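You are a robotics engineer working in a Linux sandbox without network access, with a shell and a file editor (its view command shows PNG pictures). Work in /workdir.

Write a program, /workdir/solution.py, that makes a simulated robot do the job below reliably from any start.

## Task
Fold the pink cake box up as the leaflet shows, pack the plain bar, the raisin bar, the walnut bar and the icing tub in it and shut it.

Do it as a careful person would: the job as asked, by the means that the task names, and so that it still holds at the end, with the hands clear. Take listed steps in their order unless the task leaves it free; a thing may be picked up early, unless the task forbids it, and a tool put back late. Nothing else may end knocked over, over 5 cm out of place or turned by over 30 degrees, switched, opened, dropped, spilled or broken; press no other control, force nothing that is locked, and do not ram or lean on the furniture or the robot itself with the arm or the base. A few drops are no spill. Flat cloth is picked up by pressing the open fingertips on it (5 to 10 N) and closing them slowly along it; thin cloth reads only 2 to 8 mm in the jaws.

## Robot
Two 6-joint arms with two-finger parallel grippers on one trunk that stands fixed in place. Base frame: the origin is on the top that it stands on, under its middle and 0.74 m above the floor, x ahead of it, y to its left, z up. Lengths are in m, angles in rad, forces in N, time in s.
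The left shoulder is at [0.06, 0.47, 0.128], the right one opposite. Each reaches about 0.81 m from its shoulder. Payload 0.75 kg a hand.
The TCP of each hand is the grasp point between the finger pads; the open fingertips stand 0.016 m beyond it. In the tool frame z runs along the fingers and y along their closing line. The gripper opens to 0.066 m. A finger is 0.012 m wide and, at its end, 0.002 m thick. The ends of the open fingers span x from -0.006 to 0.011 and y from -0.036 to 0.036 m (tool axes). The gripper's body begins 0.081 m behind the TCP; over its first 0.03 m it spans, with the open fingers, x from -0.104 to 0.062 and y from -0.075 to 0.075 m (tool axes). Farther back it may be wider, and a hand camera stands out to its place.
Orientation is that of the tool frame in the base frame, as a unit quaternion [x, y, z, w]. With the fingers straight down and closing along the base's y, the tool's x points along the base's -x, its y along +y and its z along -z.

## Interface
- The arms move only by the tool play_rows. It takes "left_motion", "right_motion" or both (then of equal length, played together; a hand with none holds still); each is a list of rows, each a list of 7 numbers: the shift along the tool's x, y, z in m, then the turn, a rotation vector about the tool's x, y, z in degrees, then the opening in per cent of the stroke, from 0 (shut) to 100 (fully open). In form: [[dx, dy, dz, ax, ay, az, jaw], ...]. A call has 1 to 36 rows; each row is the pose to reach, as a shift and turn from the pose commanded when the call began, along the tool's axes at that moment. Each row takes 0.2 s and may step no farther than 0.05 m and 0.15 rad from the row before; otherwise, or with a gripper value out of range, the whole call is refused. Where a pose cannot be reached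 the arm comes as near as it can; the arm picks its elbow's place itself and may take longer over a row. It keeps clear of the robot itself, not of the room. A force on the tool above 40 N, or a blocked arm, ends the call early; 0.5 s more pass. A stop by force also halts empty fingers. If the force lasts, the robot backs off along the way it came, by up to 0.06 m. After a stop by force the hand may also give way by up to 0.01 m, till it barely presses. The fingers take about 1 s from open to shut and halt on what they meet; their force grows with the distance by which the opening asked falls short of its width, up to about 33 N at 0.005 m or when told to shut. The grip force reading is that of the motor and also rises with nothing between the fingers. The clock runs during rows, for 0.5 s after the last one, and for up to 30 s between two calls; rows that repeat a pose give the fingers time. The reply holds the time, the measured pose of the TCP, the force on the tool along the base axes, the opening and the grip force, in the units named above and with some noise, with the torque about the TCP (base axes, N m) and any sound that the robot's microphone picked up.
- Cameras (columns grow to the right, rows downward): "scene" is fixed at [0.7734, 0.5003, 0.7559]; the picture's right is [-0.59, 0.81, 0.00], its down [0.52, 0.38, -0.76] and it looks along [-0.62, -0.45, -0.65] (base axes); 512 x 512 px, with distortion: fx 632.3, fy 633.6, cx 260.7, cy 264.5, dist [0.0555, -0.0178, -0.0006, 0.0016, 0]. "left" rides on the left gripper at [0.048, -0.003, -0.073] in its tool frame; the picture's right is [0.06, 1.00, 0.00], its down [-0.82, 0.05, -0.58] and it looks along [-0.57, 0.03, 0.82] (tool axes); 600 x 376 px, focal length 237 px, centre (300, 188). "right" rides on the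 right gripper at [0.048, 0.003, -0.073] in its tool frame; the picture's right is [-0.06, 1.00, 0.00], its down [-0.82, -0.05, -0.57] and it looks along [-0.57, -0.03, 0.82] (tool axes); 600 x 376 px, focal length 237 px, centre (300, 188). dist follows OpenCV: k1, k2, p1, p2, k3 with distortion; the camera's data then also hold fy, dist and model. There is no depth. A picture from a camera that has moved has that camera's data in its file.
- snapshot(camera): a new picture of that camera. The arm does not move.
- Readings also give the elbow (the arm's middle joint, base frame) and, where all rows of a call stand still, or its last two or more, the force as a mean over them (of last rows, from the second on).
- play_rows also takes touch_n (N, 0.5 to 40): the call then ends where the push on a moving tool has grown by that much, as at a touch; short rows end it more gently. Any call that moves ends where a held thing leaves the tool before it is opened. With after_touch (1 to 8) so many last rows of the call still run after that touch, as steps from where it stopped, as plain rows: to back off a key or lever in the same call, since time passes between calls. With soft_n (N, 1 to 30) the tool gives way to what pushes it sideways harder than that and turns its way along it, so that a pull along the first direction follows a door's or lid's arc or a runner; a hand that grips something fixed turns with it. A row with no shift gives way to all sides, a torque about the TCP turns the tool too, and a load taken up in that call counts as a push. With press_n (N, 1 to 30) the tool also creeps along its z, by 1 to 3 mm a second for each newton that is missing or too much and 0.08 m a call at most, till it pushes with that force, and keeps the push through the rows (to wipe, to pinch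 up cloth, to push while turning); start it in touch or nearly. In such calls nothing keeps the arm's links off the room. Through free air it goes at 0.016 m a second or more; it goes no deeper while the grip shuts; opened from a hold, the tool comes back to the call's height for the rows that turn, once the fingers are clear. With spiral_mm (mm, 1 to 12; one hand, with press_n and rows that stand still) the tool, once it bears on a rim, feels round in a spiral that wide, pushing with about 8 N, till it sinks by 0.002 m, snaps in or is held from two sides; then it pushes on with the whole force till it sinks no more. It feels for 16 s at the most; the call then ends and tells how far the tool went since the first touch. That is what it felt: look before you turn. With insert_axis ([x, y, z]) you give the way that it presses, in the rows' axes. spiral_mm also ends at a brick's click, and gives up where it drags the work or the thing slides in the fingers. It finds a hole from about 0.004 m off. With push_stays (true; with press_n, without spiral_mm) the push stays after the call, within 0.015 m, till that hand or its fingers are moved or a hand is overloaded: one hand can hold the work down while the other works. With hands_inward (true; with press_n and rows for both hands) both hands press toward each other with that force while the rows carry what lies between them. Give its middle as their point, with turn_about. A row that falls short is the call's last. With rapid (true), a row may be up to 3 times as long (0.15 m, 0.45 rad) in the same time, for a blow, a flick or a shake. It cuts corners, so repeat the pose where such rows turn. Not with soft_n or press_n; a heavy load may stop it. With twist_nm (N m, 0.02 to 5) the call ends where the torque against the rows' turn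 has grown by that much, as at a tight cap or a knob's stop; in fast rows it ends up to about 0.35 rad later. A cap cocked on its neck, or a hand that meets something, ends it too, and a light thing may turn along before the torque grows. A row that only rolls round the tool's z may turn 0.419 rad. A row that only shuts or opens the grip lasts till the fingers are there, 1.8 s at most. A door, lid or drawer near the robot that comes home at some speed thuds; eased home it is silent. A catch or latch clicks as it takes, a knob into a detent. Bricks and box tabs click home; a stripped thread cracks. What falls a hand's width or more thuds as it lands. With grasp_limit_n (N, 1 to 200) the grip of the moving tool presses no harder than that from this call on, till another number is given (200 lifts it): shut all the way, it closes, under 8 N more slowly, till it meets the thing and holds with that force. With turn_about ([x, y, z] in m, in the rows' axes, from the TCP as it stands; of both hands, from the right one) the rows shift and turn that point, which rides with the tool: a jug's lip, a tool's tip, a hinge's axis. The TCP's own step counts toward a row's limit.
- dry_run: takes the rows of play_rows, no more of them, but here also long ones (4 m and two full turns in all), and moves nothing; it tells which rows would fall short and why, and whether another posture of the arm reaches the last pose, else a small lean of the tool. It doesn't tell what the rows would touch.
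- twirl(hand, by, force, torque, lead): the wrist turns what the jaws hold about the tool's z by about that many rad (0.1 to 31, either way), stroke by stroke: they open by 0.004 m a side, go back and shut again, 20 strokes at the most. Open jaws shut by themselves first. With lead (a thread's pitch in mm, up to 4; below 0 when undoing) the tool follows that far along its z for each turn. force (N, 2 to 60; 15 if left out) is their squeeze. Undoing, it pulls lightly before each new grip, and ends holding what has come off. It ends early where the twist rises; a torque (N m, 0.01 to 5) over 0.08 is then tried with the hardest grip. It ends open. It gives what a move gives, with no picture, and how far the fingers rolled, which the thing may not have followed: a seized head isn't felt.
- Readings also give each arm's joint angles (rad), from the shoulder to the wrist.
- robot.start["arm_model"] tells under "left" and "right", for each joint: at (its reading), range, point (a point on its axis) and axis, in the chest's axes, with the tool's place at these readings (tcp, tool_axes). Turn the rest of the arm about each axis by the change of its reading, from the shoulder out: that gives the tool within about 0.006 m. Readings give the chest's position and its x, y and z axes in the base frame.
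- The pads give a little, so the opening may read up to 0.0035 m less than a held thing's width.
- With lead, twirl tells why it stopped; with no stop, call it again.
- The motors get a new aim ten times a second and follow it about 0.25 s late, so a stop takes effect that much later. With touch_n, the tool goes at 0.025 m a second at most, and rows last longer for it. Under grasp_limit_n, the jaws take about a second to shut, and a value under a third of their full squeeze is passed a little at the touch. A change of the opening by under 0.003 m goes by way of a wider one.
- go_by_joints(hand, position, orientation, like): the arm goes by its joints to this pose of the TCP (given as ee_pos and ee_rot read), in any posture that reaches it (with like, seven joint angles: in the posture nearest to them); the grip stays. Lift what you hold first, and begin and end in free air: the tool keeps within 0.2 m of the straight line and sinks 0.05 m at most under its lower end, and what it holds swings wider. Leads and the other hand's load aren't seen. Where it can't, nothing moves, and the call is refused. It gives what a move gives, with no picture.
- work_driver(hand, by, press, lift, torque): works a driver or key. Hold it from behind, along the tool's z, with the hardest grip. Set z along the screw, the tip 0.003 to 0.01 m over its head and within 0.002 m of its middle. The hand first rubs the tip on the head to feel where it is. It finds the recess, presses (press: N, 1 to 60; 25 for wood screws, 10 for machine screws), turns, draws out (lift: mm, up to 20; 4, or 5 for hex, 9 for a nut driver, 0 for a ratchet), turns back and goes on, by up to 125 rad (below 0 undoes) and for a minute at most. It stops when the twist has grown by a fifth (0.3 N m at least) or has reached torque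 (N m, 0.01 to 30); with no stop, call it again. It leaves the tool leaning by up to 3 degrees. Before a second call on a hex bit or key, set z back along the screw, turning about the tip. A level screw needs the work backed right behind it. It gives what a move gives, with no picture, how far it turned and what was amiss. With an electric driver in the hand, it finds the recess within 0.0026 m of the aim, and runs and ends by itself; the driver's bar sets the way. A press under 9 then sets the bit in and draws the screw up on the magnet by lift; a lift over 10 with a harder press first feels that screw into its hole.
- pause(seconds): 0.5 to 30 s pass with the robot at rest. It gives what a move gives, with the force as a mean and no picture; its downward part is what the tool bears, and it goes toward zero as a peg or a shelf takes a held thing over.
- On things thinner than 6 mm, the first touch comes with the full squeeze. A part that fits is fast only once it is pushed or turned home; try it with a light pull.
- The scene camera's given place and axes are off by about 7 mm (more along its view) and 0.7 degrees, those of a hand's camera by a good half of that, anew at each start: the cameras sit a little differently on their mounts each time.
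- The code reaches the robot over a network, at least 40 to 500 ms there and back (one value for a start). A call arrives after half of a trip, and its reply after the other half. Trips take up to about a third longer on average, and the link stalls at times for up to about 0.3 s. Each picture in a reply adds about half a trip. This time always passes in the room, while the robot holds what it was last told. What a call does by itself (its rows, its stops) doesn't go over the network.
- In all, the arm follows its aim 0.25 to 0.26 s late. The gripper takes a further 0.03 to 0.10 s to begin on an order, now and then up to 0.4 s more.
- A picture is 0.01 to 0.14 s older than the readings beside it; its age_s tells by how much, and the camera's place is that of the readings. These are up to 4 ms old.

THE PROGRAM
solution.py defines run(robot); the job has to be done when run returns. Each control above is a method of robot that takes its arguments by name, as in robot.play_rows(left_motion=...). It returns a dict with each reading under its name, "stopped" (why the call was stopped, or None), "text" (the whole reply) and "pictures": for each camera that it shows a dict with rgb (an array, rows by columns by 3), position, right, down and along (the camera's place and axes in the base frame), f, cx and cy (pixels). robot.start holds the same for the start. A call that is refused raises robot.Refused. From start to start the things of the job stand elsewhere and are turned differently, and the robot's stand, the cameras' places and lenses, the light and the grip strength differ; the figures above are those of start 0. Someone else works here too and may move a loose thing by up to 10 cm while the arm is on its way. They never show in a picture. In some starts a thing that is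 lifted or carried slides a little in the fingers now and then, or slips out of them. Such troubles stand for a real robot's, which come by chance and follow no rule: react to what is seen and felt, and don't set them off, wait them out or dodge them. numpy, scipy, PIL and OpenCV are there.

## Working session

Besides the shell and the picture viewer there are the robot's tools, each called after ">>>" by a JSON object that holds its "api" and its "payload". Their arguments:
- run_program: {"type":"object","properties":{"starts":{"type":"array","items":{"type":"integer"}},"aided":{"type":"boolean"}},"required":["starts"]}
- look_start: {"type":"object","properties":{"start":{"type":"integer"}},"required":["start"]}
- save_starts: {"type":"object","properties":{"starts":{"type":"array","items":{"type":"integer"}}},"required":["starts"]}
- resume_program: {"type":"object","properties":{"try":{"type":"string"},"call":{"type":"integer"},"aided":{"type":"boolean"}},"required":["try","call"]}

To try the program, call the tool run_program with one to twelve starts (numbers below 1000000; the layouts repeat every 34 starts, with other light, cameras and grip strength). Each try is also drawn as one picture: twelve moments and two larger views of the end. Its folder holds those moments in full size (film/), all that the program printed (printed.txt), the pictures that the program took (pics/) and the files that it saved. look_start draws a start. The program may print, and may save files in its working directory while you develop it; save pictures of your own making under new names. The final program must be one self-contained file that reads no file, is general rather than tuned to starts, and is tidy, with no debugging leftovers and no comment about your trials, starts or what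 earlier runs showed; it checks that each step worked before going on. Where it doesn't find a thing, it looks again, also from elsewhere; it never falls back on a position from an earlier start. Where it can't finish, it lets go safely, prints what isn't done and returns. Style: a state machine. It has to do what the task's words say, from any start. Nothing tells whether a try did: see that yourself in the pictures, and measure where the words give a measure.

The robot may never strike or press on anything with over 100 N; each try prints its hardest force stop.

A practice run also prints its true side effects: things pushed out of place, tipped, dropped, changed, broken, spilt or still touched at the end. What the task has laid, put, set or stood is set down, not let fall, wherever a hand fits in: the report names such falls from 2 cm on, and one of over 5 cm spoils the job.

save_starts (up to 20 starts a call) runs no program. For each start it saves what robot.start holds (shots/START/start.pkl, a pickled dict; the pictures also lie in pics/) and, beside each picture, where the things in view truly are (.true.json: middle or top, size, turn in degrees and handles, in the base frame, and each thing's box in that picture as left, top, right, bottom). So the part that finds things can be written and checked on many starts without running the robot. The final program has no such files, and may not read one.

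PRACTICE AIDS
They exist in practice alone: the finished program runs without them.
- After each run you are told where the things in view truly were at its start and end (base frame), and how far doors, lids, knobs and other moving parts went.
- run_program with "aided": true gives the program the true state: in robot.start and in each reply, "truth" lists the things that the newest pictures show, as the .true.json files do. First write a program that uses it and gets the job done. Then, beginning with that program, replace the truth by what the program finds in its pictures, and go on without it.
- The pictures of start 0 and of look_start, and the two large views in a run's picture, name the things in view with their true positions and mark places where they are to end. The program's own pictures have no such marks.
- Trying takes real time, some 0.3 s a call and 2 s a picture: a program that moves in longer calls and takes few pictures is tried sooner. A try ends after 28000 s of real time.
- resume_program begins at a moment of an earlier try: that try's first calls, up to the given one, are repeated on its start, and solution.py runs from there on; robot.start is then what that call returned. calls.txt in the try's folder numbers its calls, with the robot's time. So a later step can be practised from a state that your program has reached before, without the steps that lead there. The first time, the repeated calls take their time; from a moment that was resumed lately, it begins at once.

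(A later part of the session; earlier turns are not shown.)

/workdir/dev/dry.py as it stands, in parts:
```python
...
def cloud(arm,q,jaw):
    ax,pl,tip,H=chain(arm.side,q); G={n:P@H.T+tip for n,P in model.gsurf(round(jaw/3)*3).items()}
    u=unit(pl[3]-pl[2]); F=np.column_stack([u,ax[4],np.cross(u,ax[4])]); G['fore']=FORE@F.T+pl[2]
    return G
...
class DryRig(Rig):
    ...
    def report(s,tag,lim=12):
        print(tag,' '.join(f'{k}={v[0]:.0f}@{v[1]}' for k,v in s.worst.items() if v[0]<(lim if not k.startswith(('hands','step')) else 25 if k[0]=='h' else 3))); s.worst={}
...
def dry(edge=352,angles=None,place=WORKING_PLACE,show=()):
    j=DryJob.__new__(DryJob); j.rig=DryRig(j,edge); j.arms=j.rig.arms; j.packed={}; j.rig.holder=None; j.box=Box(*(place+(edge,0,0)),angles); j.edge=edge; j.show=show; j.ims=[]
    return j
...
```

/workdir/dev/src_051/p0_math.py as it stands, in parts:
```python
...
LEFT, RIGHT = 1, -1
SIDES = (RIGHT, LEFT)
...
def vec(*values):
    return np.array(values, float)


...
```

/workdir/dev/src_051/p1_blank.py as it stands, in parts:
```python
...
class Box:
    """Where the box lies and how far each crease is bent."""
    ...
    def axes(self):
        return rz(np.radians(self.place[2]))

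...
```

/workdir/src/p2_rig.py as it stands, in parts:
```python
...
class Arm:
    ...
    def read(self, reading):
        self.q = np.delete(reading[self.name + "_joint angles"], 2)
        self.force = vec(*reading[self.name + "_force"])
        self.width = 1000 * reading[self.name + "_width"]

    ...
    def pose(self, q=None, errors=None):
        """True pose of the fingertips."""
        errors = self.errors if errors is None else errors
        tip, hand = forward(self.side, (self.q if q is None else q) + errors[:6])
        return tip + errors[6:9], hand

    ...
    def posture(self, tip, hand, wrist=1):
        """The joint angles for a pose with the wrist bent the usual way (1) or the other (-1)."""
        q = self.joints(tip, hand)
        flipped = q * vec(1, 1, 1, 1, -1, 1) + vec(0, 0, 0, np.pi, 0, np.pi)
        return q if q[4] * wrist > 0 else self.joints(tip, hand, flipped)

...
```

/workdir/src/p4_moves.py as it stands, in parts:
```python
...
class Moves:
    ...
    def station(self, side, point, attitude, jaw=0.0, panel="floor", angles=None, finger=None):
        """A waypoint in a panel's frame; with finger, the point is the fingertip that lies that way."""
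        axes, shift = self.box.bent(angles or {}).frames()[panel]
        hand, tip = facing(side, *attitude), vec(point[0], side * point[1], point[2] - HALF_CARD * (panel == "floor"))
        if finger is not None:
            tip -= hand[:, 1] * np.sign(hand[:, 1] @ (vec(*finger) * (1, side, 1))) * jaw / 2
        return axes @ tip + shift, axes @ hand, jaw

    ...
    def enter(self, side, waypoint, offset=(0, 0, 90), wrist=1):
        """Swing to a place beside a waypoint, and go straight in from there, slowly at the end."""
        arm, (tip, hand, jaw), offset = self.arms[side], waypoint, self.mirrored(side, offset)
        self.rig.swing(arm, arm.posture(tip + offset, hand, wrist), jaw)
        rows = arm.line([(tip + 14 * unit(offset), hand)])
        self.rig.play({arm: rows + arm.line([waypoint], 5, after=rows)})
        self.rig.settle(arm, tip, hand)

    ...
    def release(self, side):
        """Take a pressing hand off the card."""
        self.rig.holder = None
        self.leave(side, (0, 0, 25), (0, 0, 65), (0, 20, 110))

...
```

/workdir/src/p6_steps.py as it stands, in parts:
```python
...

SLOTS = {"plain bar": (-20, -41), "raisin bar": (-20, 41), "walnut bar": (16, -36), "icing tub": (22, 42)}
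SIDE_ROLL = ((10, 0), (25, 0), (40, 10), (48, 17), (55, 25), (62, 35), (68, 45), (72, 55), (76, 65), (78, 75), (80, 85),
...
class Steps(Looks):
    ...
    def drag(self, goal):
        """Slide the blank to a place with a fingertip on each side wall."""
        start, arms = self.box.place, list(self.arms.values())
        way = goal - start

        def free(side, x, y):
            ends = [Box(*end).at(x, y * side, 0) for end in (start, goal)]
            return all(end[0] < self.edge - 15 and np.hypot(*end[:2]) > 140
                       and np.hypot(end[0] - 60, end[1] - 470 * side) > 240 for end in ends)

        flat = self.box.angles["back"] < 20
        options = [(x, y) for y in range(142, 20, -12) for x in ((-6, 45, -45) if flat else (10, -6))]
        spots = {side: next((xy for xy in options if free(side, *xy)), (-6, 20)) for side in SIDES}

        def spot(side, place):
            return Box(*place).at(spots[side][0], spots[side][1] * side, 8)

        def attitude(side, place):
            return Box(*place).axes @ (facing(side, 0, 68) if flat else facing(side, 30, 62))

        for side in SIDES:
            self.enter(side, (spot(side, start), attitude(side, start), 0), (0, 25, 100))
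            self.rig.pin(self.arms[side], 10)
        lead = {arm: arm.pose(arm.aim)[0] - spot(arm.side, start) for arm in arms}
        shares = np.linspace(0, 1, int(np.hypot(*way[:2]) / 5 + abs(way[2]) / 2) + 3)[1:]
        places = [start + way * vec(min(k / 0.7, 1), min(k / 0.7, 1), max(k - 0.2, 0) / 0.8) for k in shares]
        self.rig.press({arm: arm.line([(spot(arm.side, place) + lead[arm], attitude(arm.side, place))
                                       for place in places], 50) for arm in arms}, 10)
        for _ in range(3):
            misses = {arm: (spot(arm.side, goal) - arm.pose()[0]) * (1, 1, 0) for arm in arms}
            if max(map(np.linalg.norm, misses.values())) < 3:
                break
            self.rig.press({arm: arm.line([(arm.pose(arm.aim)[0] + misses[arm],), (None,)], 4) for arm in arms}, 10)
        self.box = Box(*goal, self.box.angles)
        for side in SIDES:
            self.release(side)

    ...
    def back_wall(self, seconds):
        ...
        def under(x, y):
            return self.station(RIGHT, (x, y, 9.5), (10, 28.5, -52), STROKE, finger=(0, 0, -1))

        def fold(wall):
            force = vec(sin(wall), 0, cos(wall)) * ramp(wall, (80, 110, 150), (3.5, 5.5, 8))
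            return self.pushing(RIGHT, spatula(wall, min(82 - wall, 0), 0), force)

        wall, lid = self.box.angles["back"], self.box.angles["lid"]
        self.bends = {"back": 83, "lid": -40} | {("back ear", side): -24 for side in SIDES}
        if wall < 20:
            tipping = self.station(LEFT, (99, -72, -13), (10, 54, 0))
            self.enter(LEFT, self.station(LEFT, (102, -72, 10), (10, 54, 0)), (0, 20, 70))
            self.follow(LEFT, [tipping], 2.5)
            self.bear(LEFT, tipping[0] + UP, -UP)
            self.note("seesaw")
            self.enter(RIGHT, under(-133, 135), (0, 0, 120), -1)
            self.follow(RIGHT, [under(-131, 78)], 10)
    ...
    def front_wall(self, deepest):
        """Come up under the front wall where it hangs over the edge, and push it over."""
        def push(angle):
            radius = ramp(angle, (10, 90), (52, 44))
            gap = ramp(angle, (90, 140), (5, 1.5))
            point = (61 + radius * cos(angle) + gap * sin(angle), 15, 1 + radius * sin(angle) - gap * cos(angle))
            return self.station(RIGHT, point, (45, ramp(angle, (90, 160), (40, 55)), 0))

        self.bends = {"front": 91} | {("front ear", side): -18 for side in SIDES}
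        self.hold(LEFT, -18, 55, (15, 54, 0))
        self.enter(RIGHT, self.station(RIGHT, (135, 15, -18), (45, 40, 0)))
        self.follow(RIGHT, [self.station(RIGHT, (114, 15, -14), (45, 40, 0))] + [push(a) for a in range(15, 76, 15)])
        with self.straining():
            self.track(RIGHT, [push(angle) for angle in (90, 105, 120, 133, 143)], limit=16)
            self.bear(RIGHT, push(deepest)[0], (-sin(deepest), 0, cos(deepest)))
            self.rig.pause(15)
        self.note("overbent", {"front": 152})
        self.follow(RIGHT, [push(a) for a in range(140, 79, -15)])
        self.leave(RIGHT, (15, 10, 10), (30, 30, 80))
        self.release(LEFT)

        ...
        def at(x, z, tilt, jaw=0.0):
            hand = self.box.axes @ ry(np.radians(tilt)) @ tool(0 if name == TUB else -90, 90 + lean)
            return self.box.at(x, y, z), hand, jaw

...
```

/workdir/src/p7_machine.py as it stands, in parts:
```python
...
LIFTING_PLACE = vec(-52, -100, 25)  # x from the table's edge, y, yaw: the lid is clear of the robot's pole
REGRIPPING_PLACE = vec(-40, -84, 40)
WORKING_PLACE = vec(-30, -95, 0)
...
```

View /workdir/v/packed.png

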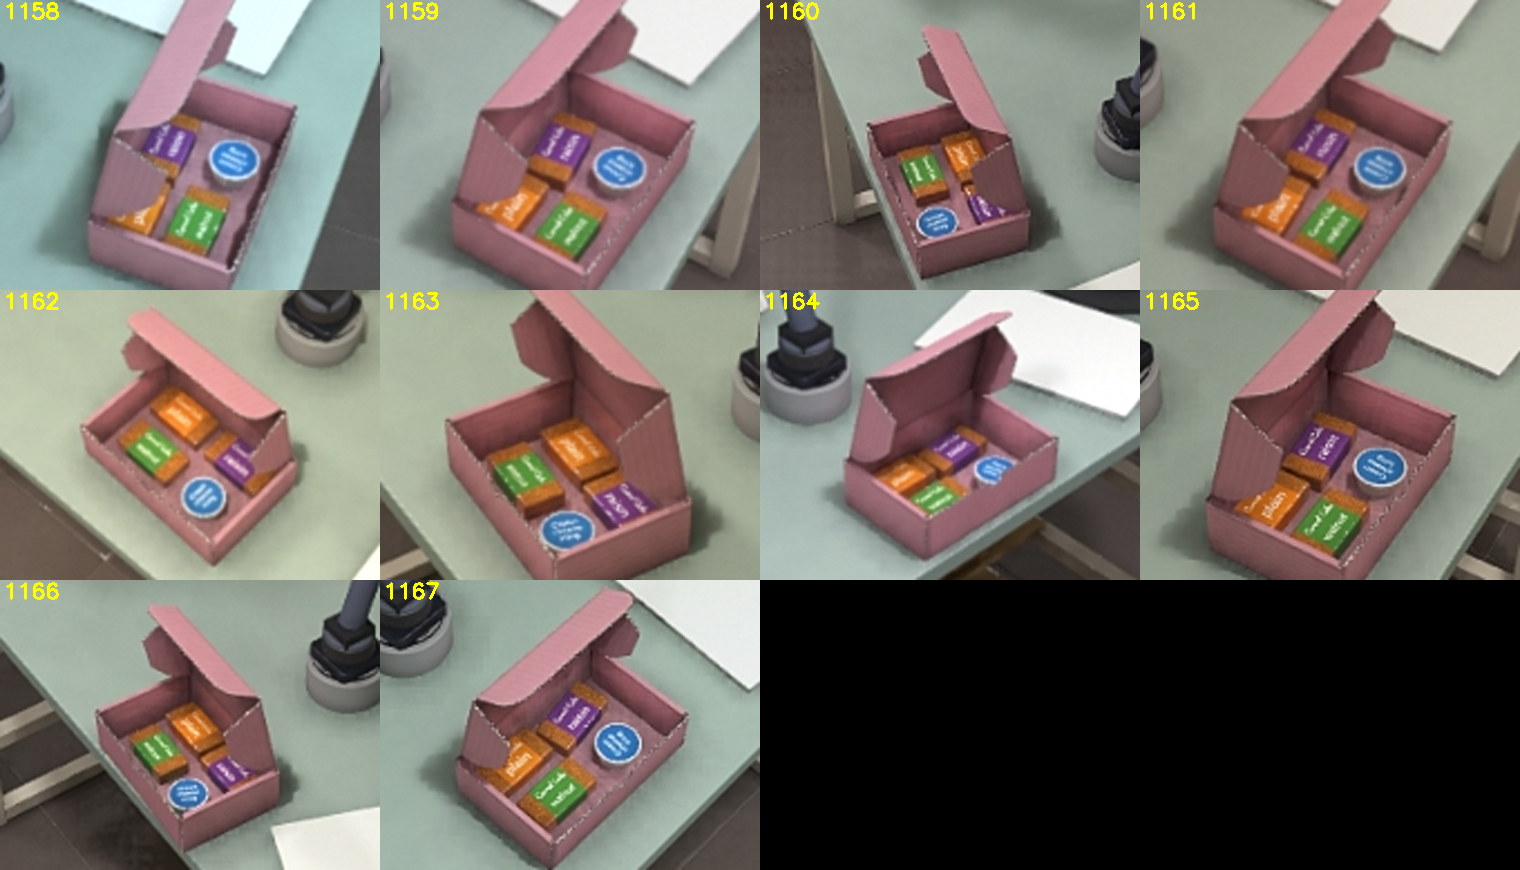

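View /workdir/v/shut_a.png

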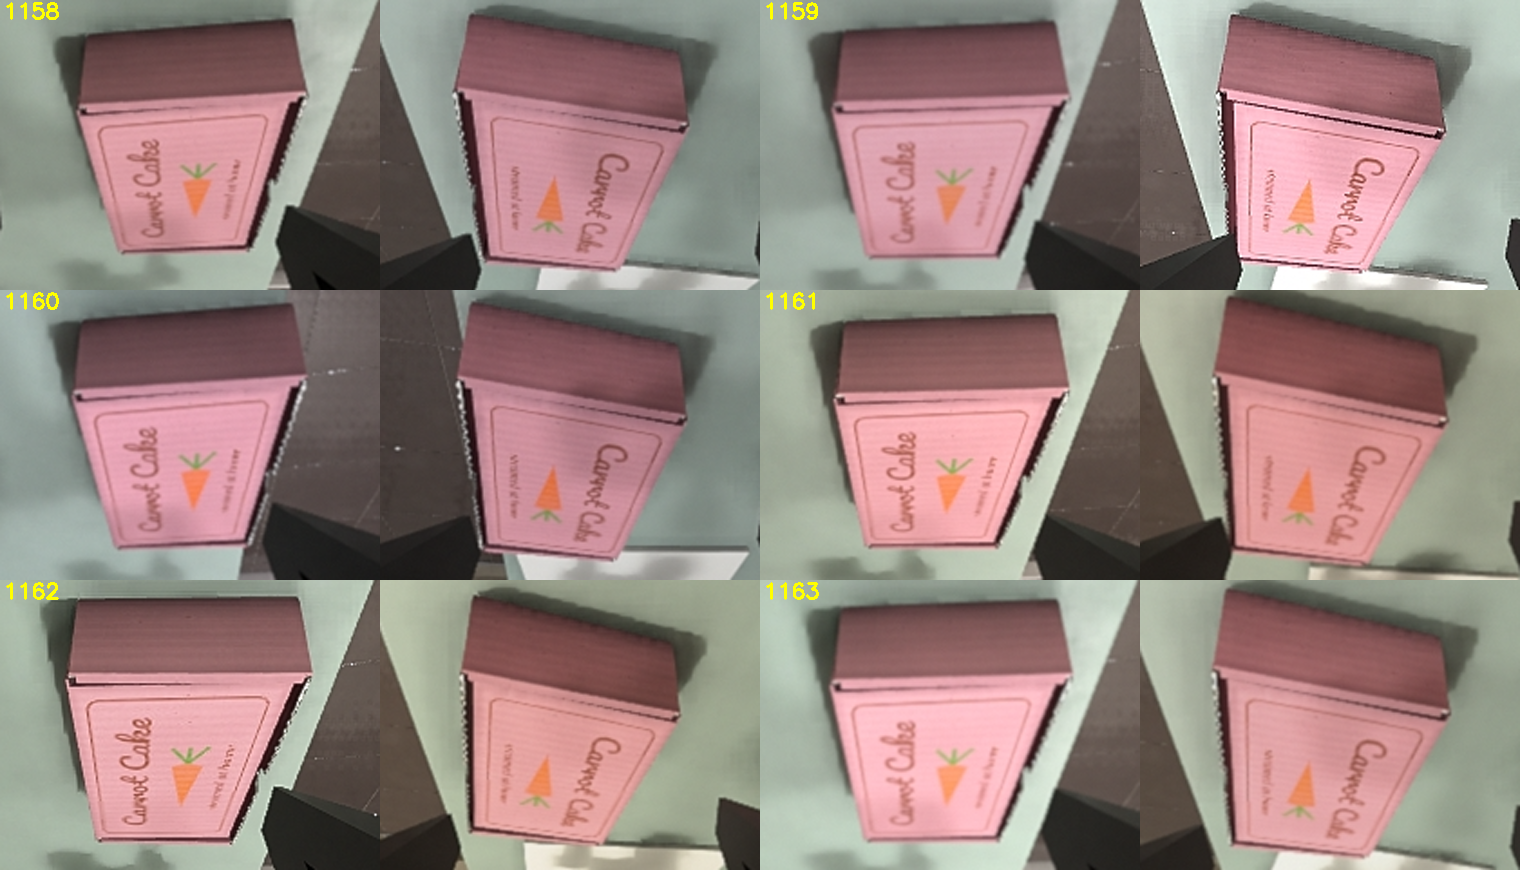

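View /workdir/v/shut_b.png

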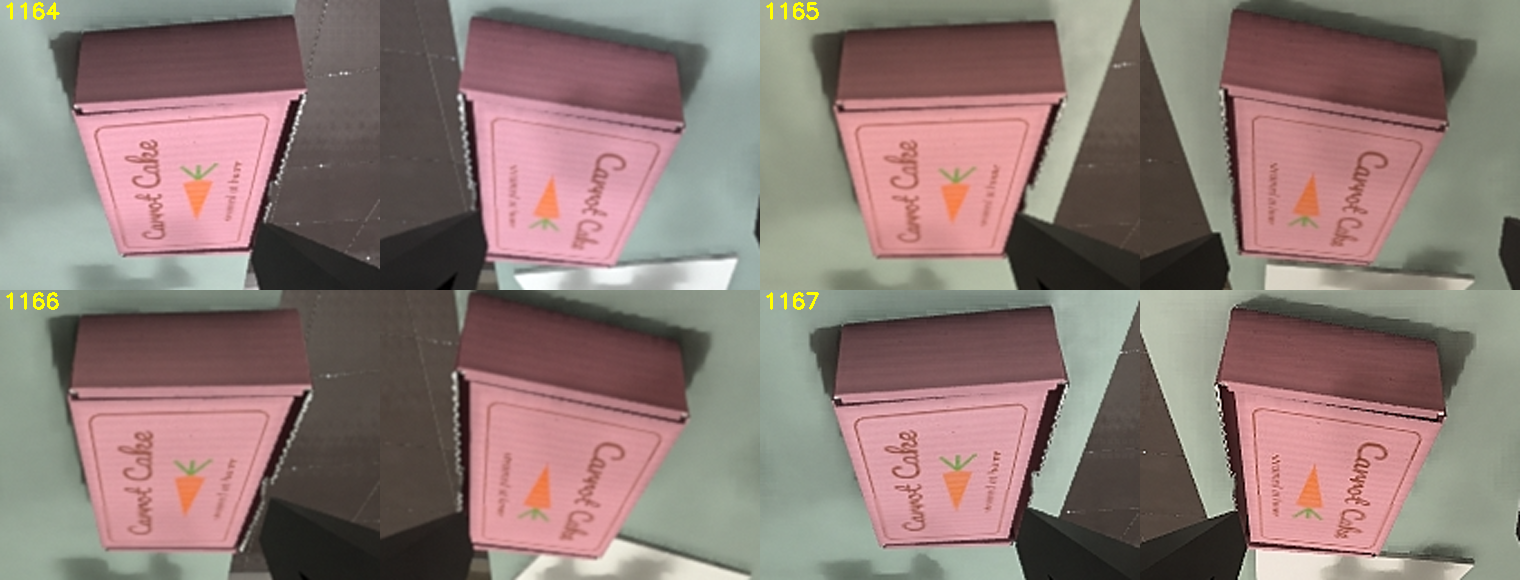

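```bash
cd /workdir; ls runs/061_start1166/pics | grep scene | grep png | sort -n | head -20 | tr '\n' ' '; awk '{printf "%s:%s:%s ", $1,$2,substr($4,1,2)}' runs/061_start1166/calls.txt | tr ' ' '\n' | sed -n 130,262p | tr '\n' ' '; echo; cat dev/show.py; cat dev/t_drag.py; sed -n 1,80p dev/dry.py
```

```text
000_scene.png 002_scene.png 047_scene.png 077_scene.png 099_scene.png 120_scene.png 141_scene.png 173_scene.png 217_scene.png 240_scene.png 261_scene.png 289_scene.png 332_scene.png 366_scene.png 402_scene.png 416_scene.png 448_scene.png 480_scene.png 504_scene.png 530_scene.png 130:332.8:pl 131:334.0:pl 132:335.2:pl 133:336.4:pl 134:352.2:pa 135:355.2:pl 136:357.5:pl 137:361.5:pl 138:363.6:pl 139:363.8:sn 140:364.4:sn 141:370.4:pl 142:370.7:sn 143:379.0:pl 144:381.4:pl 145:382.6:pl 146:385.9:pl 147:392.8:pl 148:394.8:pl 149:399.6:pl 150:401.1:pl 151:402.1:pl 152:403.7:pl 153:405.8:pl 154:406.9:pl 155:409.6:pa 156:411.1:pl 157:412.1:pl 158:417.9:pl 159:419.4:pl 160:421.8:pl 161:423.8:pl 162:425.9:pl 163:427.1:pl 164:428.4:pl 165:434.1:pl 166:435.6:pl 167:436.7:pl 168:438.1:pl 169:439.7:pl 170:440.7:pl 171:443.5:pa 172:445.2:pl 173:446.2:pl 174:447.8:pl 175:449.2:pl 176:451.6:pl 177:455.8:pl 178:457.7:pl 179:458.0:sn 180:458.4:sn 181:464.4:pl 182:464.7:sn 183:472.5:pl 184:474.9:pl 185:476.1:pl 186:477.3:pl 187:480.6:pl 188:487.0:pl 189:489.4:pl 190:490.9:pl 191:494.1:pl 192:495.8:pl 193:498.8:pl 194:500.9:pl 195:504.1:pl 196:505.5:pl 197:508.4:pl 198:509.9:pl 199:511.8:pl 200:512.1:sn 201:512.5:sn 202:518.5:pl 203:519.0:sn 204:526.1:pl 205:528.6:pl 206:529.8:pl 207:531.0:pl 208:532.3:pl 209:535.5:pl 210:541.9:pl 211:544.4:pl 212:547.6:pl 213:551.6:pl 214:553.2:pl 215:554.8:pl 216:556.2:pl 217:559.0:pl 218:562.1:pl 219:563.6:pl 220:563.9:sn 221:564.3:sn 222:570.3:pl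 223:570.7:sn 224:578.1:pl 225:580.5:pl 226:581.8:pl 227:583.0:pl 228:584.2:pl 229:587.5:pl 230:594.9:pl 231:596.9:pl 232:598.1:pl 233:603.3:pl 234:604.3:pl 235:605.5:pl 236:606.5:pl 237:607.7:pl 238:608.7:pl 239:611.6:pa 240:613.3:pl 241:614.3:pl 242:615.4:pl 243:616.8:pl 244:619.2:pl 245:623.5:pl 246:625.3:pl 247:625.6:sn 248:626.1:sn 249:632.0:pl 250:632.4:sn 251:640.0:pl 252:642.5:pl 253:643.7:pl 254:646.9:pl 255:654.6:pl 256:656.7:pl 257:657.9:pl 258:659.1:pl 259:660.4:pl 260:664.6:pl 261:666.2:pl 262:667.2:pl 
#!/usr/bin/env python3
"""show.py out cols scale files..."""
import sys,cv2,numpy as np,os
out,cols,sc=sys.argv[1],int(sys.argv[2]),float(sys.argv[3])
ims=[]
for f in sys.argv[4:]:
    crop=None
    if ':' in f: f,c=f.split(':'); crop=list(map(int,c.split(',')))
    im=cv2.imread(f)
    if crop: im=im[crop[1]:crop[3],crop[0]:crop[2]]
    im=cv2.resize(im,None,fx=sc,fy=sc,interpolation=cv2.INTER_CUBIC if sc>1 else cv2.INTER_AREA)
    cv2.putText(im,os.path.basename(f)[:-4],(3,14),0,0.5,(0,255,255),1); ims.append(im)
rows=[]
for k in range(0,len(ims),cols):
    r=ims[k:k+cols];H=max(i.shape[0] for i in r)
    rows.append(np.hstack([np.pad(i,((0,H-i.shape[0]),(0,0),(0,0))) for i in r]))
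W=max(r.shape[1] for r in rows)
cv2.imwrite('/workdir/v/'+out+'.png',np.vstack([np.pad(r,((0,0),(0,W-r.shape[1]),(0,0))) for r in rows]))
from lib import *
import re
for run in sorted(glob.glob('/workdir/runs/045_*')):
    L=pickle.load(open(run+'/log.pkl','rb')); T={e[0]:e for e in L}
    edge=[e[7][3] for e in L if e[7] and e[7][3]][-1]
    prev=[e[4][0] for e in L if e[0]<=41 and e[4]][-1]
    for line in open(run+'/out.txt'):
        m=re.match(r'== (.*) (\d) t=\d+ \[(\d+)\]',line)
        if not m: continue
        now=T[int(m[3])][4][0]
        if 'line the box' in m[1] and 'side' not in m[1]:
            goal=(LIFTING_PLACE if 'back' in m[1] else WORKING_PLACE)+(edge,0,0)
            print(run[-7:],m[1][-10:],m[2],'from',prev,'want',goal-prev,'miss',goal-now)
        prev=now
"""kinematic dry runs with clearances"""
from lib import *
from scipy.spatial import cKDTree,ConvexHull
import model
def cloud(arm,q,jaw):
    ax,pl,tip,H=chain(arm.side,q); G={n:P@H.T+tip for n,P in model.gsurf(round(jaw/3)*3).items()}
    u=unit(pl[3]-pl[2]); F=np.column_stack([u,ax[4],np.cross(u,ax[4])]); G['fore']=FORE@F.T+pl[2]
    return G
FORE=model.surf(model.boxp((0,315),(-28,28),(-22,22)),12)
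FLAT={n:model.surf(np.vstack([P-UP+s*.9*UP for s in(1,-1)]),3) for n,P in Box(0,0,0).outlines().items()}
def pancloud(box):
    return {sn(n):FLAT[n]@a.T+t for n,(a,t) in box.frames().items()}
class DryRig(Rig):
    held=2
    def __init__(s,job,edge=365):
        st={}
        for n in('left','right'): st.update({n+'_joint angles':[.2,-.45,0,1.75,0,1.7,0],n+'_force':[0,0,0],n+'_width':.066})
        s.arms={k:Arm(k,st) for k in SIDES}; s.job=job; s.edge=edge; s.scene_pose=None; s.reply={'stopped':None}; s.worst={}; s.calls=0; s.panels=True; s.quiet=False
    def note(s,k,v):
        if v<s.worst.get(k,(1e9,))[0]: s.worst[k]=(v,s.calls)
    def play(s,rows,free=True,**o):
        s.calls+=1; n=max(map(len,rows.values()))
        pc={k:cKDTree(v) for k,v in pancloud(s.job.box).items()} if s.panels else {}
        low={sn(k):P[:,2].max()<3 for k,P in s.job.box.outlines().items()}
        for k in range(n):
            for a,own in rows.items():
                q,jaw=own[min(k,len(own)-1)]; t0,H0=forward(a.side,a.q); t1,H1=forward(a.side,q)
                s.note('step',50-np.linalg.norm(t1-t0)); s.note('dq',60-np.degrees(abs(q-a.q).max()))
                a.q=a.aim=a.told=q; a.jaw=jaw; a.width=jaw or s.held
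                m=np.minimum(q-JOINT_RANGE[:,0],JOINT_RANGE[:,1]-q); s.note(f'{a.name[0]}.q{m.argmin()}',np.degrees(m.min())); s.note(a.name[0]+'.sing',abs(np.degrees(q[4])))
            if k%2 and k<n-1: continue
            C={a:cloud(a,a.q,a.jaw) for a in s.arms.values()}; A,B=C.values(); t=cKDTree(np.vstack(list(B.values())))
            for nm,P in A.items(): s.note('hands.'+nm,t.query(P,distance_upper_bound=60)[0].min())
            for a in rows:
                for nm,P in C[a].items():
                    tag=a.name[0]+'.'+nm
                    if nm[0]!='f' or nm=='fore' : s.note(tag+'/table',np.where(P[:,0]>s.edge,np.hypot(P[:,0]-s.edge,np.maximum(P[:,2],0)),P[:,2]).min())
                    s.note(tag+'/pole',(np.hypot(P[:,0],P[:,1])-np.where(P[:,2]<100,50,20)).min())
                    if nm!='fore':
                        sh=vec(60,470*a.side,128); u=rz(-a.side*a.q[0])@ry(a.q[1])@UP; t_=np.clip((P-sh)@u,0,300)
                        s.note(a.name[0]+'.SELF',min(np.linalg.norm(P-sh-t_[:,None]*u,axis=1).min(),np.hypot(np.hypot(P[:,0]-60,P[:,1]-sh[1]),np.maximum(P[:,2]-128,0)).min())-110)
                    s.note(tag+'/items',np.hypot(np.maximum(150-P[:,1],0),np.maximum(P[:,2]-np.where(P[:,1]>185,31,10),0)).min())
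                    if nm[0]!='f' or nm=='fore' or free:
                        for pn,t in pc.items():
                            if (P.min(0)>t.maxes+20).any() or (P.max(0)<t.mins-20).any(): continue
                            if nm[0]=='f' and nm!='fore' and low[pn]: continue
                            s.note(tag+'/'+pn,t.query(P,distance_upper_bound=20)[0].min())
    def settle(s,*a,**k): pass
    def press(s,rows,force): return s.play(rows,False)
    def swing(s,arm,goal,jaw=None): s.play({arm:arm.sweep(goal,jaw)})
    def pin(s,arm,force): pass
    def pause(s,t): pass
    def look(s,arm=None): return None
    def report(s,tag,lim=12):
        print(tag,' '.join(f'{k}={v[0]:.0f}@{v[1]}' for k,v in s.worst.items() if v[0]<(lim if not k.startswith(('hands','step')) else 25 if k[0]=='h' else 3))); s.worst={}
    def draw(s,name,views=((0,25),(-90,10),(0,90)),sc=1.0):
        b=s.job.box; o=b.at(0,0,0); G=[{n:(P@chain(a.side,a.q)[3].T+chain(a.side,a.q)[2]-o)@b.axes for n,P in model.grip(a.jaw).items()} for a in s.arms.values()]
        A={n:(P-o)@b.axes for n,P in b.outlines().items()}
        im=np.hstack([model.draw(A,G,v,sc=sc,size=400,mid=(-20,0,70)) for v in views])
        if name: cv2.imwrite(f'/workdir/v/{name}.png',im)
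        return im
class DrySpy:
    def __init__(s,j): s.j=j; s.n=0
    def tr(s,*a): pass
    def st(s,*a): pass
    def sync(s): pass
    def mark(s,tag=''): s.j.rig.report(tag)
class DryJob(Job):
    qs=False
    def glance(s): pass
    def seek(s,n): return s.thing
    def spot(s,n,t): return t,0
    def note(s,tag,A=None,*more):
        if isinstance(A,dict): s.box=s.box.bent(A)
        s.rig.report(tag+' '+' '.join(a.name[0]+str(np.degrees(a.q[3:]).round().astype(int).tolist()) for a in s.arms.values() if s.qs and a.pose()[0][2]<200))
        if tag in s.show: s.ims.append(s.rig.draw(None))
def dry(edge=352,angles=None,place=WORKING_PLACE,show=()):
    j=DryJob.__new__(DryJob); j.rig=DryRig(j,edge); j.arms=j.rig.arms; j.packed={}; j.rig.holder=None; j.box=Box(*(place+(edge,0,0)),angles); j.edge=edge; j.show=show; j.ims=[]
    return j
def save(j): cv2.imwrite('/workdir/v/a.png',np.vstack(j.ims))
```

```bash
cd /workdir/runs/061_start1166/pics; python /workdir/dev/show.py a 3 0.9 141_scene.png 173_scene.png 217_scene.png 240_scene.png 261_scene.png 289_scene.png; ls | grep png | sort -n | sed -n '/141_sc/,/289_sc/p' | tr '\n' ' '; cd /workdir; sed -n '/def ears/,/def side_wall/p' src/p6_steps.py; sed -n '/^class Rig/,/def holds_card/p' src/p2_rig.py
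```

```text
141_scene.png 170_right.png 171_left.png 173_scene.png 213_right.png 214_left.png 217_scene.png 236_right.png 237_left.png 240_scene.png 258_right.png 259_left.png 261_scene.png 286_right.png 287_left.png 289_scene.png     def ears(self, side, walls, deepest):
        """Sweep each ear round with one finger while the other keeps its wall upright."""
        def meet(angle, gap=0.0):
            heading, overlap = 30 * (end < 0), ramp(angle, (-40, 0), (19, 11))
            lean = 35 * cos(min(self.box.angles[wall], 91))
            x = 62.5 + gap - 56.5 * sin(angle) + overlap * (0.52 + heading / 50) + lean
            return self.station(side, (end * x, 93.5 + 56.5 * cos(angle) - overlap, 22), (heading, 33, 0))

        def sweep(angle, outside=None):
            heading, radius = ramp(angle, (0, 90), (30, 14)) * (end < 0), ramp(angle, (0, 90, 150), (44, 38, 32))
            x, y = 61 - radius * sin(angle) + 3 * max(cos(angle), 0), 93.5 + radius * cos(angle) + 3 * sin(angle)
            outside = outside or ramp(angle, (15, 75, 110 + heading, 140 + heading / 2), (55, 84, 84, 64))
            jaw = (outside - x) * cos(heading) + max(93.5 - y, 0) * sin(heading)
            return self.station(side, (end * x, y, 22), (heading, 33, 0), np.clip(jaw, 0, STROKE), finger=(-end, 0, 0))

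        self.hold(-side, -8, 25, (20, 62, 0))
        for wall in walls:
            end, start = 1 if wall == "front" else -1, min(self.box.angles[wall + " ear", side] - 4, 0)
            self.enter(side, meet(start, 14), (14, 34, 48))
            self.bends[wall + " ear", side] = 87
            self.follow(side, [meet(angle) for angle in np.linspace(start, 0, 4)]
                        + [sweep(angle) for angle in range(15, 121, 15)], 10)
            lead = self.track(side, [sweep(min(angle, deepest)) for angle in (130, 140, 148, deepest, deepest)])
            self.rig.pause(2)
            self.note("swept")
            self.track(side, [sweep(138, 59), sweep(130, 56), sweep(130, 55)], lead * 0.5)
            self.note("squared")
            self.follow(side, [sweep(120, 62), sweep(105, 66), sweep(90, 72)], 12)
            self.leave(side, (0, 30, 5), (10, 50, 75))
        self.release(-side)

    def side_wall(self, side):
class Rig:
    """Both arms and the cameras."""

    def __init__(self, robot):
        self.robot = robot
        self.arms = {side: Arm(side, robot.start) for side in SIDES}
        self.scene_pose = None
        self.reply = robot.start
        self.clicks = 0
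        self.holder = None  # the arm that pins the card, and its force
        self.laden = False

    def take(self, reply):
        self.reply = reply
        self.clicks += str(reply.get("heard")).count("click")
        for arm in self.arms.values():
            arm.read(reply)

    def play(self, rows, free=True, restarts=4, **options):
        """Play rows of one arm or both; free tells that the hands end touching nothing.

        Card that springs from between the fingers ends a call too, and so does a jolt of the hand that pins the card.
        The rest of the rows is then played on.
        """
        commands = {arm: [(arm.told, arm.jaw)] + arm.command(own) for arm, own in rows.items()}
        length = max(map(len, commands.values()))
        commands = {arm: own + own[-1:] * (length - len(own)) for arm, own in commands.items()}
        for last in range(0, length - 1, ROWS_PER_CALL):
            motions = {arm.name + "_motion": arm.encode(own[last][0], own[last + 1:last + 1 + ROWS_PER_CALL])
                       for arm, own in commands.items()}
            self.take(self.robot.play_rows(**motions, **options))
            if self.reply["stopped"]:
                break
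        stopped = self.reply["stopped"]
        if free or stopped:
            for arm in rows:
                arm.resync()
        if not stopped:
            return
        pinned = self.holder is not None and self.holder[0] not in rows
        sprung = "left the tool" in stopped and not self.laden
        jolted = pinned and self.holder[0].name + " hand" in stopped
        if not ((sprung or jolted) and restarts):
            raise Stopped(stopped)
        if pinned:
            self.pin(*self.holder)
        row = last + int(re.search(r"\d+|$", stopped)[0] or 1)
        self.play({arm: own[min(row, len(own)) - 1:] for arm, own in rows.items()}, free, restarts - 1, **options)

    def move(self, arm, *waypoints, step=20.0, swing=7.0, free=True, **options):
        self.play({arm: arm.line(waypoints, step, swing)}, free, **options)

    def settle(self, arm, tip, hand, tolerance=1.5):
        """Take out what a move through free air has left undone."""
        for _ in range(3):
            now_tip, now_hand = arm.pose()
            if np.linalg.norm(now_tip - tip) < tolerance and np.linalg.norm(turn_of(hand @ now_hand.T)) < 0.02:
                break
            self.move(arm, (tip, hand), (None,))
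        if np.linalg.norm(arm.pose()[0] - tip) > 7:
            raise Setback(f"the {arm.name} hand does not get to its place")

    def reach(self, arm, *waypoints, **options):
        self.move(arm, *waypoints, **options)
        self.settle(arm, *waypoints[-1][:2])

    def swing(self, arm, goal, jaw=None):
        """Go to a posture straight through the joints."""
        if goal[4] * arm.q[4] < 0:
            self.flip(arm, goal)
        self.play({arm: arm.sweep(goal, jaw)})

    def flip(self, arm, goal):
        """Let the robot find its way to a posture with the wrist bent over or, if it finds none, to one above it."""
        tip, hand = forward(arm.side, goal)
        for rise in (0, 10, 25, 45):
            with suppress(self.robot.Refused):
                self.take(self.robot.go_by_joints(
                    hand=arm.name, position=list(map(float, (tip + rise * UP - hand[:, 2] * FINGERTIP) / 1000)),
                    orientation=list(map(float, Rotation.from_matrix(hand).as_quat())),
                    like=list(map(float, np.insert(goal, 2, 0.0)))))
                arm.resync()
                return
        raise Setback(f"the {arm.name} wrist finds no way over")

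    def press(self, rows, force):
        """Play rows while pressing down on what lies just below the fingertips."""
        down = unit(sum(forward(arm.side, arm.told)[1].T @ -UP for arm in rows))
        self.play(rows, False, press_n=force, insert_axis=list(map(float, down)))
        for arm in rows:
            (tip, hand), sunk = arm.pose(arm.aim), arm.pose(arm.q + give(arm.side, arm.q, -force * UP))[0]
            arm.relocate(arm.joints(vec(tip[0], tip[1], sunk[2]), hand))

    def pin(self, arm, force):
        """Press straight down on what lies just below the fingertips, and keep pressing."""
        tip, hand = forward(arm.side, arm.told)
        way = unit(forward(arm.side, arm.told + give(arm.side, arm.told, -UP))[0] - tip)
        self.play({arm: arm.still(12)}, False, press_n=float(force * -way[2]), push_stays=True,
                  insert_axis=list(map(float, hand.T @ way)))
        arm.relocate(arm.q + give(arm.side, arm.q, -force * UP))

    def pause(self, seconds):
        self.take(self.robot.pause(seconds=seconds))

    def holds_card(self, arm):
```

View /workdir/v/a.png

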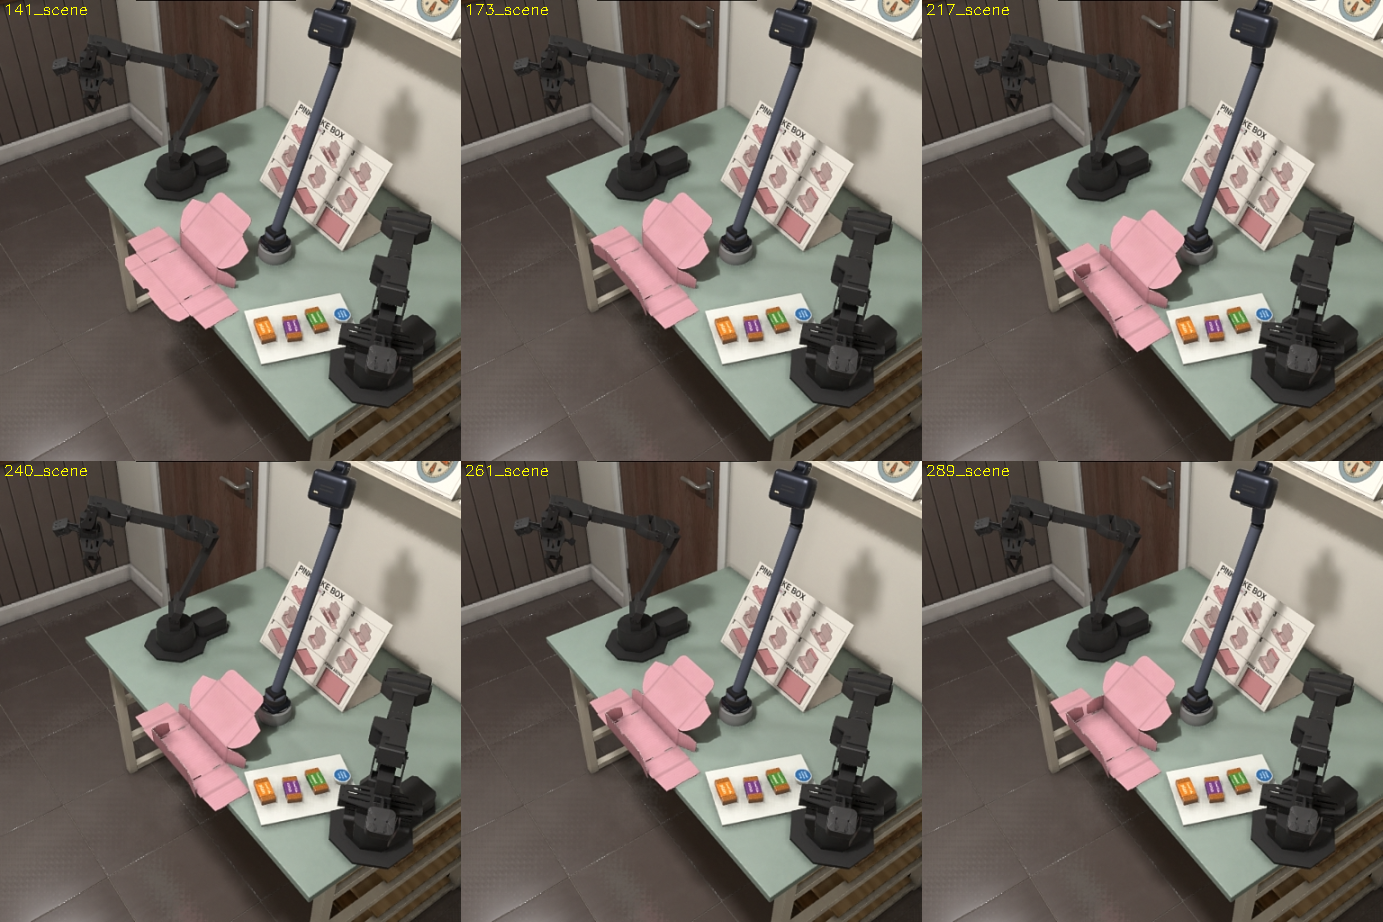

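```bash
cd /workdir/dev; export OMP_NUM_THREADS=1; cat > t_dry5.py <<'E'
from dry import *
import sys
A={'back':85,'lid':-40,'front':90,('back ear',1):-25,('back ear',-1):-25,('front ear',1):-15,('front ear',-1):87}
def go(edge,ang,place,goal):
    j=dry(edge,ang,vec(*place)); seen=[]; real=j.rig.pin
    j.rig.pin=lambda arm,f: seen.append((j.box.axes.T@(arm.pose()[0]-j.box.at(0,0,0)))[:2].round().astype(int).tolist())
    try: j.drag(goal+(edge,0,0))
    except Setback as e: print('  !',e)
    j.rig.report(f'{edge} {place} {seen}',6)
for p in[(-52,-100,25),(-40,-84,40),(-25,-70,10),(-15,-60,0),(-12,-60,-10),(-12,-60,10),(-8,-50,0),(-5,-50,-8),(-5,-50,8),(5,-80,20)]: go(305,A,p,WORKING_PLACE)
for p in[(-12,-60,10),(-5,-50,0)]: go(365,A,p,WORKING_PLACE)
for p in[(-5,-50,0),(10,-50,35)]: go(305,None,p,LIFTING_PLACE)
E
python t_dry5.py | cut -c1-260
```

```text
305 (-52, -100, 25) [[-6, -94], [10, 142]] r.f-/fe-=0@6 r.rail/wing-=5@5
305 (-40, -84, 40) [[-6, -46], [10, 142]] r.f+/fe-=3@2 r.f-/fe-=2@2 r.rail/wing-=0@5 r.rail/lid=0@5
305 (-25, -70, 10) [[-6, -82], [10, 142]] r.f+/fe-=2@6 r.f-/fe-=0@2
305 (-15, -60, 0) [[-6, -142], [-6, 142]] 
305 (-12, -60, -10) [[10, -142], [-6, 20]] 
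305 (-12, -60, 10) [[-6, -20], [10, 142]] 
305 (-8, -50, 0) [[-6, -20], [-6, 20]] hands.d405=0@7 hands.mount=0@6 hands.f+=6@6 hands.f-=9@6 hands.rail=6@6 hands.motor=22@6
305 (-5, -50, -8) [[-6, -142], [-6, 20]] 
305 (-5, -50, 8) [[-6, -20], [-6, 142]] r.rail/wing-=5@5
305 (5, -80, 20) [[-6, -20], [10, 142]] r.rail/lid=0@5 r.rail/wing-=0@5
365 (-12, -60, 10) [[-6, -20], [10, 142]] 
365 (-5, -50, 0) [[-6, -20], [-6, 20]] hands.d405=0@7 hands.mount=0@6 hands.f+=6@6 hands.f-=9@6 hands.rail=6@5 hands.motor=22@6
305 (-5, -50, 0) [[-45, -142], [-45, 142]] 
305 (10, -50, 35) [[-6, -20], [-6, 142]] 
```

```bash
cd /workdir; cp -r src dev/src_059; python - <<'E'
def sub(p,old,new):
    t=open(p).read(); assert t.count(old)==1,old; open(p,'w').write(t.replace(old,new))
sub('src/p6_steps.py',"""        options = [(x, y) for y in range(142, 20, -12) for x in ((-6, 45, -45) if flat else (10, -6))]
        spots = {side: next((xy for xy in options if free(side, *xy)), (-6, 20)) for side in SIDES}
""","""        lanes, inmost = (((-6, 45, -45),), 58) if flat else (((10, -6), (-22, -38)), 46)  # the hands stay apart
        options = [(x, y) for lane in lanes for y in range(142, inmost - 1, -12) for x in lane]
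        spots = {side: next((xy for xy in options if free(side, *xy)), options[-1]) for side in SIDES}
""")
E
cd dev; export OMP_NUM_THREADS=1; cat >> t_dry5.py <<'E'
print('worst cases')
for e in(305,365):
    go(e,A,(30,-60,0),WORKING_PLACE); go(e,None,(40,-60,0),LIFTING_PLACE); go(e,A,(-18,-80,-10),REGRIPPING_PLACE)
E
sed -i "s/25 if k\[0\]=='h'/45 if k[0]=='h'/" dry.py; python t_dry5.py | cut -c1-260
```

```text
305 (-52, -100, 25) [[-6, -94], [10, 142]] r.f-/fe-=0@6 r.rail/wing-=5@5
305 (-40, -84, 40) [[-6, -46], [10, 142]] r.f+/fe-=3@2 r.f-/fe-=2@2 r.rail/wing-=0@5 r.rail/lid=0@5
305 (-25, -70, 10) [[-6, -82], [10, 142]] r.f+/fe-=2@6 r.f-/fe-=0@2
305 (-15, -60, 0) [[-6, -142], [-6, 142]] 
305 (-12, -60, -10) [[10, -142], [-38, 142]] l.rail/wing+=1@5
305 (-12, -60, 10) [[-38, -142], [10, 142]] 
305 (-8, -50, 0) [[-22, -142], [-22, 142]] 
305 (-5, -50, -8) [[-6, -142], [-38, 142]] l.rail/wing+=0@5
305 (-5, -50, 8) [[-38, -142], [-6, 142]] 
305 (5, -80, 20) [[-38, -46], [10, 142]] r.rail/wing-=0@5 r.rail/lid=0@5 r.cam/wing-=0@5
365 (-12, -60, 10) [[-38, -142], [10, 142]] 
365 (-5, -50, 0) [[-22, -142], [-22, 142]] 
305 (-5, -50, 0) [[-45, -142], [-45, 142]] 
305 (10, -50, 35) [[-45, -58], [-6, 142]] 
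worst cases
305 (30, -60, 0) [[-38, -46], [-38, 46]] r.rail/wing-=1@5 hands.d405=0@5 hands.mount=33@6 l.rail/wing+=0@5 l.rail/lid=0@5 l.cam/lid=6@5 l.cam/wing+=6@5
305 (40, -60, 0) [[-45, -58], [-45, 58]] hands.d405=0@4 hands.mount=35@6
305 (-18, -80, -10) [[-6, -46], [-6, 46]] r.f+/fe-=3@6 r.f-/fe-=2@6 hands.d405=0@5 hands.mount=33@6 l.rail/lid=0@5 l.rail/wing+=0@5 l.cam/lid=1@5 l.cam/wing+=1@5 l.motor/wing+=1@5 l.motor/lid=2@5
365 (30, -60, 0) [[-38, -46], [-38, 46]] r.rail/wing-=1@5 hands.d405=0@5 hands.mount=33@6 l.rail/wing+=0@5 l.rail/lid=0@5 l.cam/lid=6@5 l.cam/wing+=6@5
365 (40, -60, 0) [[-45, -58], [-45, 58]] hands.d405=0@4 hands.mount=35@6
365 (-18, -80, -10) [[-6, -46], [-6, 46]] r.f+/fe-=3@6 r.f-/fe-=2@6 hands.d405=0@5 hands.mount=33@6 l.rail/lid=0@5 l.rail/wing+=0@5 l.cam/lid=1@5 l.cam/wing+=1@5 l.motor/wing+=1@5 l.motor/lid=2@5
```

```bash
cd /workdir; cp dev/src_059/p6_steps.py src/p6_steps.py; python - <<'E'
def sub(p,old,new):
    t=open(p).read(); assert t.count(old)==1,old; open(p,'w').write(t.replace(old,new))
P='src/p6_steps.py'
sub(P,'''        """Slide the blank to a place with a fingertip on each side wall."""
        start, arms = self.box.place, list(self.arms.values())
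        way = goal - start
''','''        """Slide the blank to a place with a fingertip on each side, or with one if the table has no room for two."""
        start = self.box.place
        way = goal - start
''')
sub(P,"""        options = [(x, y) for y in range(142, 20, -12) for x in ((-6, 45, -45) if flat else (10, -6))]
        spots = {side: next((xy for xy in options if free(side, *xy)), (-6, 20)) for side in SIDES}
""","""        lanes = [(-6, 45, -45)] if flat else [(10, -6), (-22, -38)]
        options = [(x, y) for lane in lanes for y in range(142, 20, -12) for x in lane]
        lefts, rights = ([xy for xy in options if free(side, *xy)] for side in (LEFT, RIGHT))
        spots = next(({RIGHT: right, LEFT: left} for right in rights for left in lefts
                      if left[1] + right[1] > HANDS_APART), {RIGHT: (-38, 0)})
        arms = [self.arms[side] for side in spots]
""")
sub(P,"""        for side in SIDES:
            self.enter(side, (spot(side, start)""","""        for side in spots:
            self.enter(side, (spot(side, start)""")
sub(P,"""        self.box = Box(*goal, self.box.angles)
        for side in SIDES:
            self.release(side)""","""        self.box = Box(*goal, self.box.angles)
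        for side in spots:
            self.release(side)""")
sub(P,"""SLOTS = {""","""HANDS_APART = 160  # between the fingertips of steep hands, whose cameras lean toward each other
SLOTS = {""")
E
grep -n "^SIDES\|^LEFT\|SIDES =" src/*.py; cd dev; export OMP_NUM_THREADS=1; python t_dry5.py | cut -c1-170; cat > t_dry6.py <<'E'
from dry import *
for name,att in(('flat',(0,68)),('up',(30,62))):
  for edge,place in((305,(-52,-100,25)),(365,(-30,-95,0)),(305,(-130,-40,-30))):
    out=[]
    for yr,yl in((22,142),(82,82),(142,22),(94,94),(106,106)):
        j=dry(edge,None,vec(*place)); C=[]
        for side,y in((RIGHT,yr),(LEFT,yl)):
            a=j.arms[side]; t,h,_=j.station(side,(-6,y,8),att); C.append(np.vstack(list(cloud(a,a.posture(t,h),0).values())))
        out.append(round(cKDTree(C[0]).query(C[1])[0].min()))
    print(name,edge,place,out)
E
python t_dry6.py
```

```text
src/p0_math.py:16:LEFT, RIGHT = 1, -1
src/p0_math.py:17:SIDES = (RIGHT, LEFT)
305 (-52, -100, 25) [[-6, -94], [10, 142]] r.f-/fe-=0@6 r.rail/wing-=5@5
305 (-40, -84, 40) [[-6, -46], [10, 142]] r.f+/fe-=3@2 r.f-/fe-=2@2 r.rail/wing-=0@5 r.rail/lid=0@5
305 (-25, -70, 10) [[-6, -82], [10, 142]] r.f+/fe-=2@6 r.f-/fe-=0@2
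305 (-15, -60, 0) [[-6, -142], [-6, 142]] 
305 (-12, -60, -10) [[10, -142], [-38, 142]] l.rail/wing+=1@5
305 (-12, -60, 10) [[-38, -142], [10, 142]] 
305 (-8, -50, 0) [[-22, -142], [-22, 142]] 
305 (-5, -50, -8) [[-6, -142], [-38, 142]] l.rail/wing+=0@5
305 (-5, -50, 8) [[-38, -142], [-6, 142]] 
305 (5, -80, 20) [[-38, -34], [10, 142]] r.rail/lid=0@5 r.rail/wing-=0@5 r.cam/lid=2@5 r.cam/wing-=1@5
365 (-12, -60, 10) [[-38, -142], [10, 142]] 
365 (-5, -50, 0) [[-22, -142], [-22, 142]] 
305 (-5, -50, 0) [[-45, -142], [-45, 142]] 
305 (10, -50, 35) [[-38, 0]] 
worst cases
305 (30, -60, 0) [[-38, 0]] r.rail/lid=1@3 r.rail/wing-=0@3
305 (40, -60, 0) [[-38, 0]] 
305 (-18, -80, -10) [[-6, -46], [-22, 142]] r.f+/fe-=3@6 r.f-/fe-=2@6 l.rail/wing+=0@5 l.d405/wing+=1@5 l.mount/wing+=0@5 l.d405/lid=0@5 l.motor/wing+=1@5 l.d405/tuck=1@5
365 (30, -60, 0) [[-38, 0]] r.rail/lid=1@3 r.rail/wing-=0@3
365 (40, -60, 0) [[-38, 0]] 
365 (-18, -80, -10) [[-6, -46], [-22, 142]] r.f+/fe-=3@6 r.f-/fe-=2@6 l.rail/wing+=0@5 l.d405/wing+=1@5 l.mount/wing+=0@5 l.d405/lid=0@5 l.motor/wing+=1@5 l.d405/tuck=1@5
flat 305 (-52, -100, 25) [30, 30, 30, 54, 78]
flat 365 (-30, -95, 0) [30, 30, 30, 54, 78]
flat 305 (-130, -40, -30) [30, 30, 30, 54, 78]
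up 305 (-52, -100, 25) [51, 51, 51, 75, 99]
up 365 (-30, -95, 0) [51, 51, 51, 75, 99]
up 305 (-130, -40, -30) [51, 51, 51, 75, 99]
```

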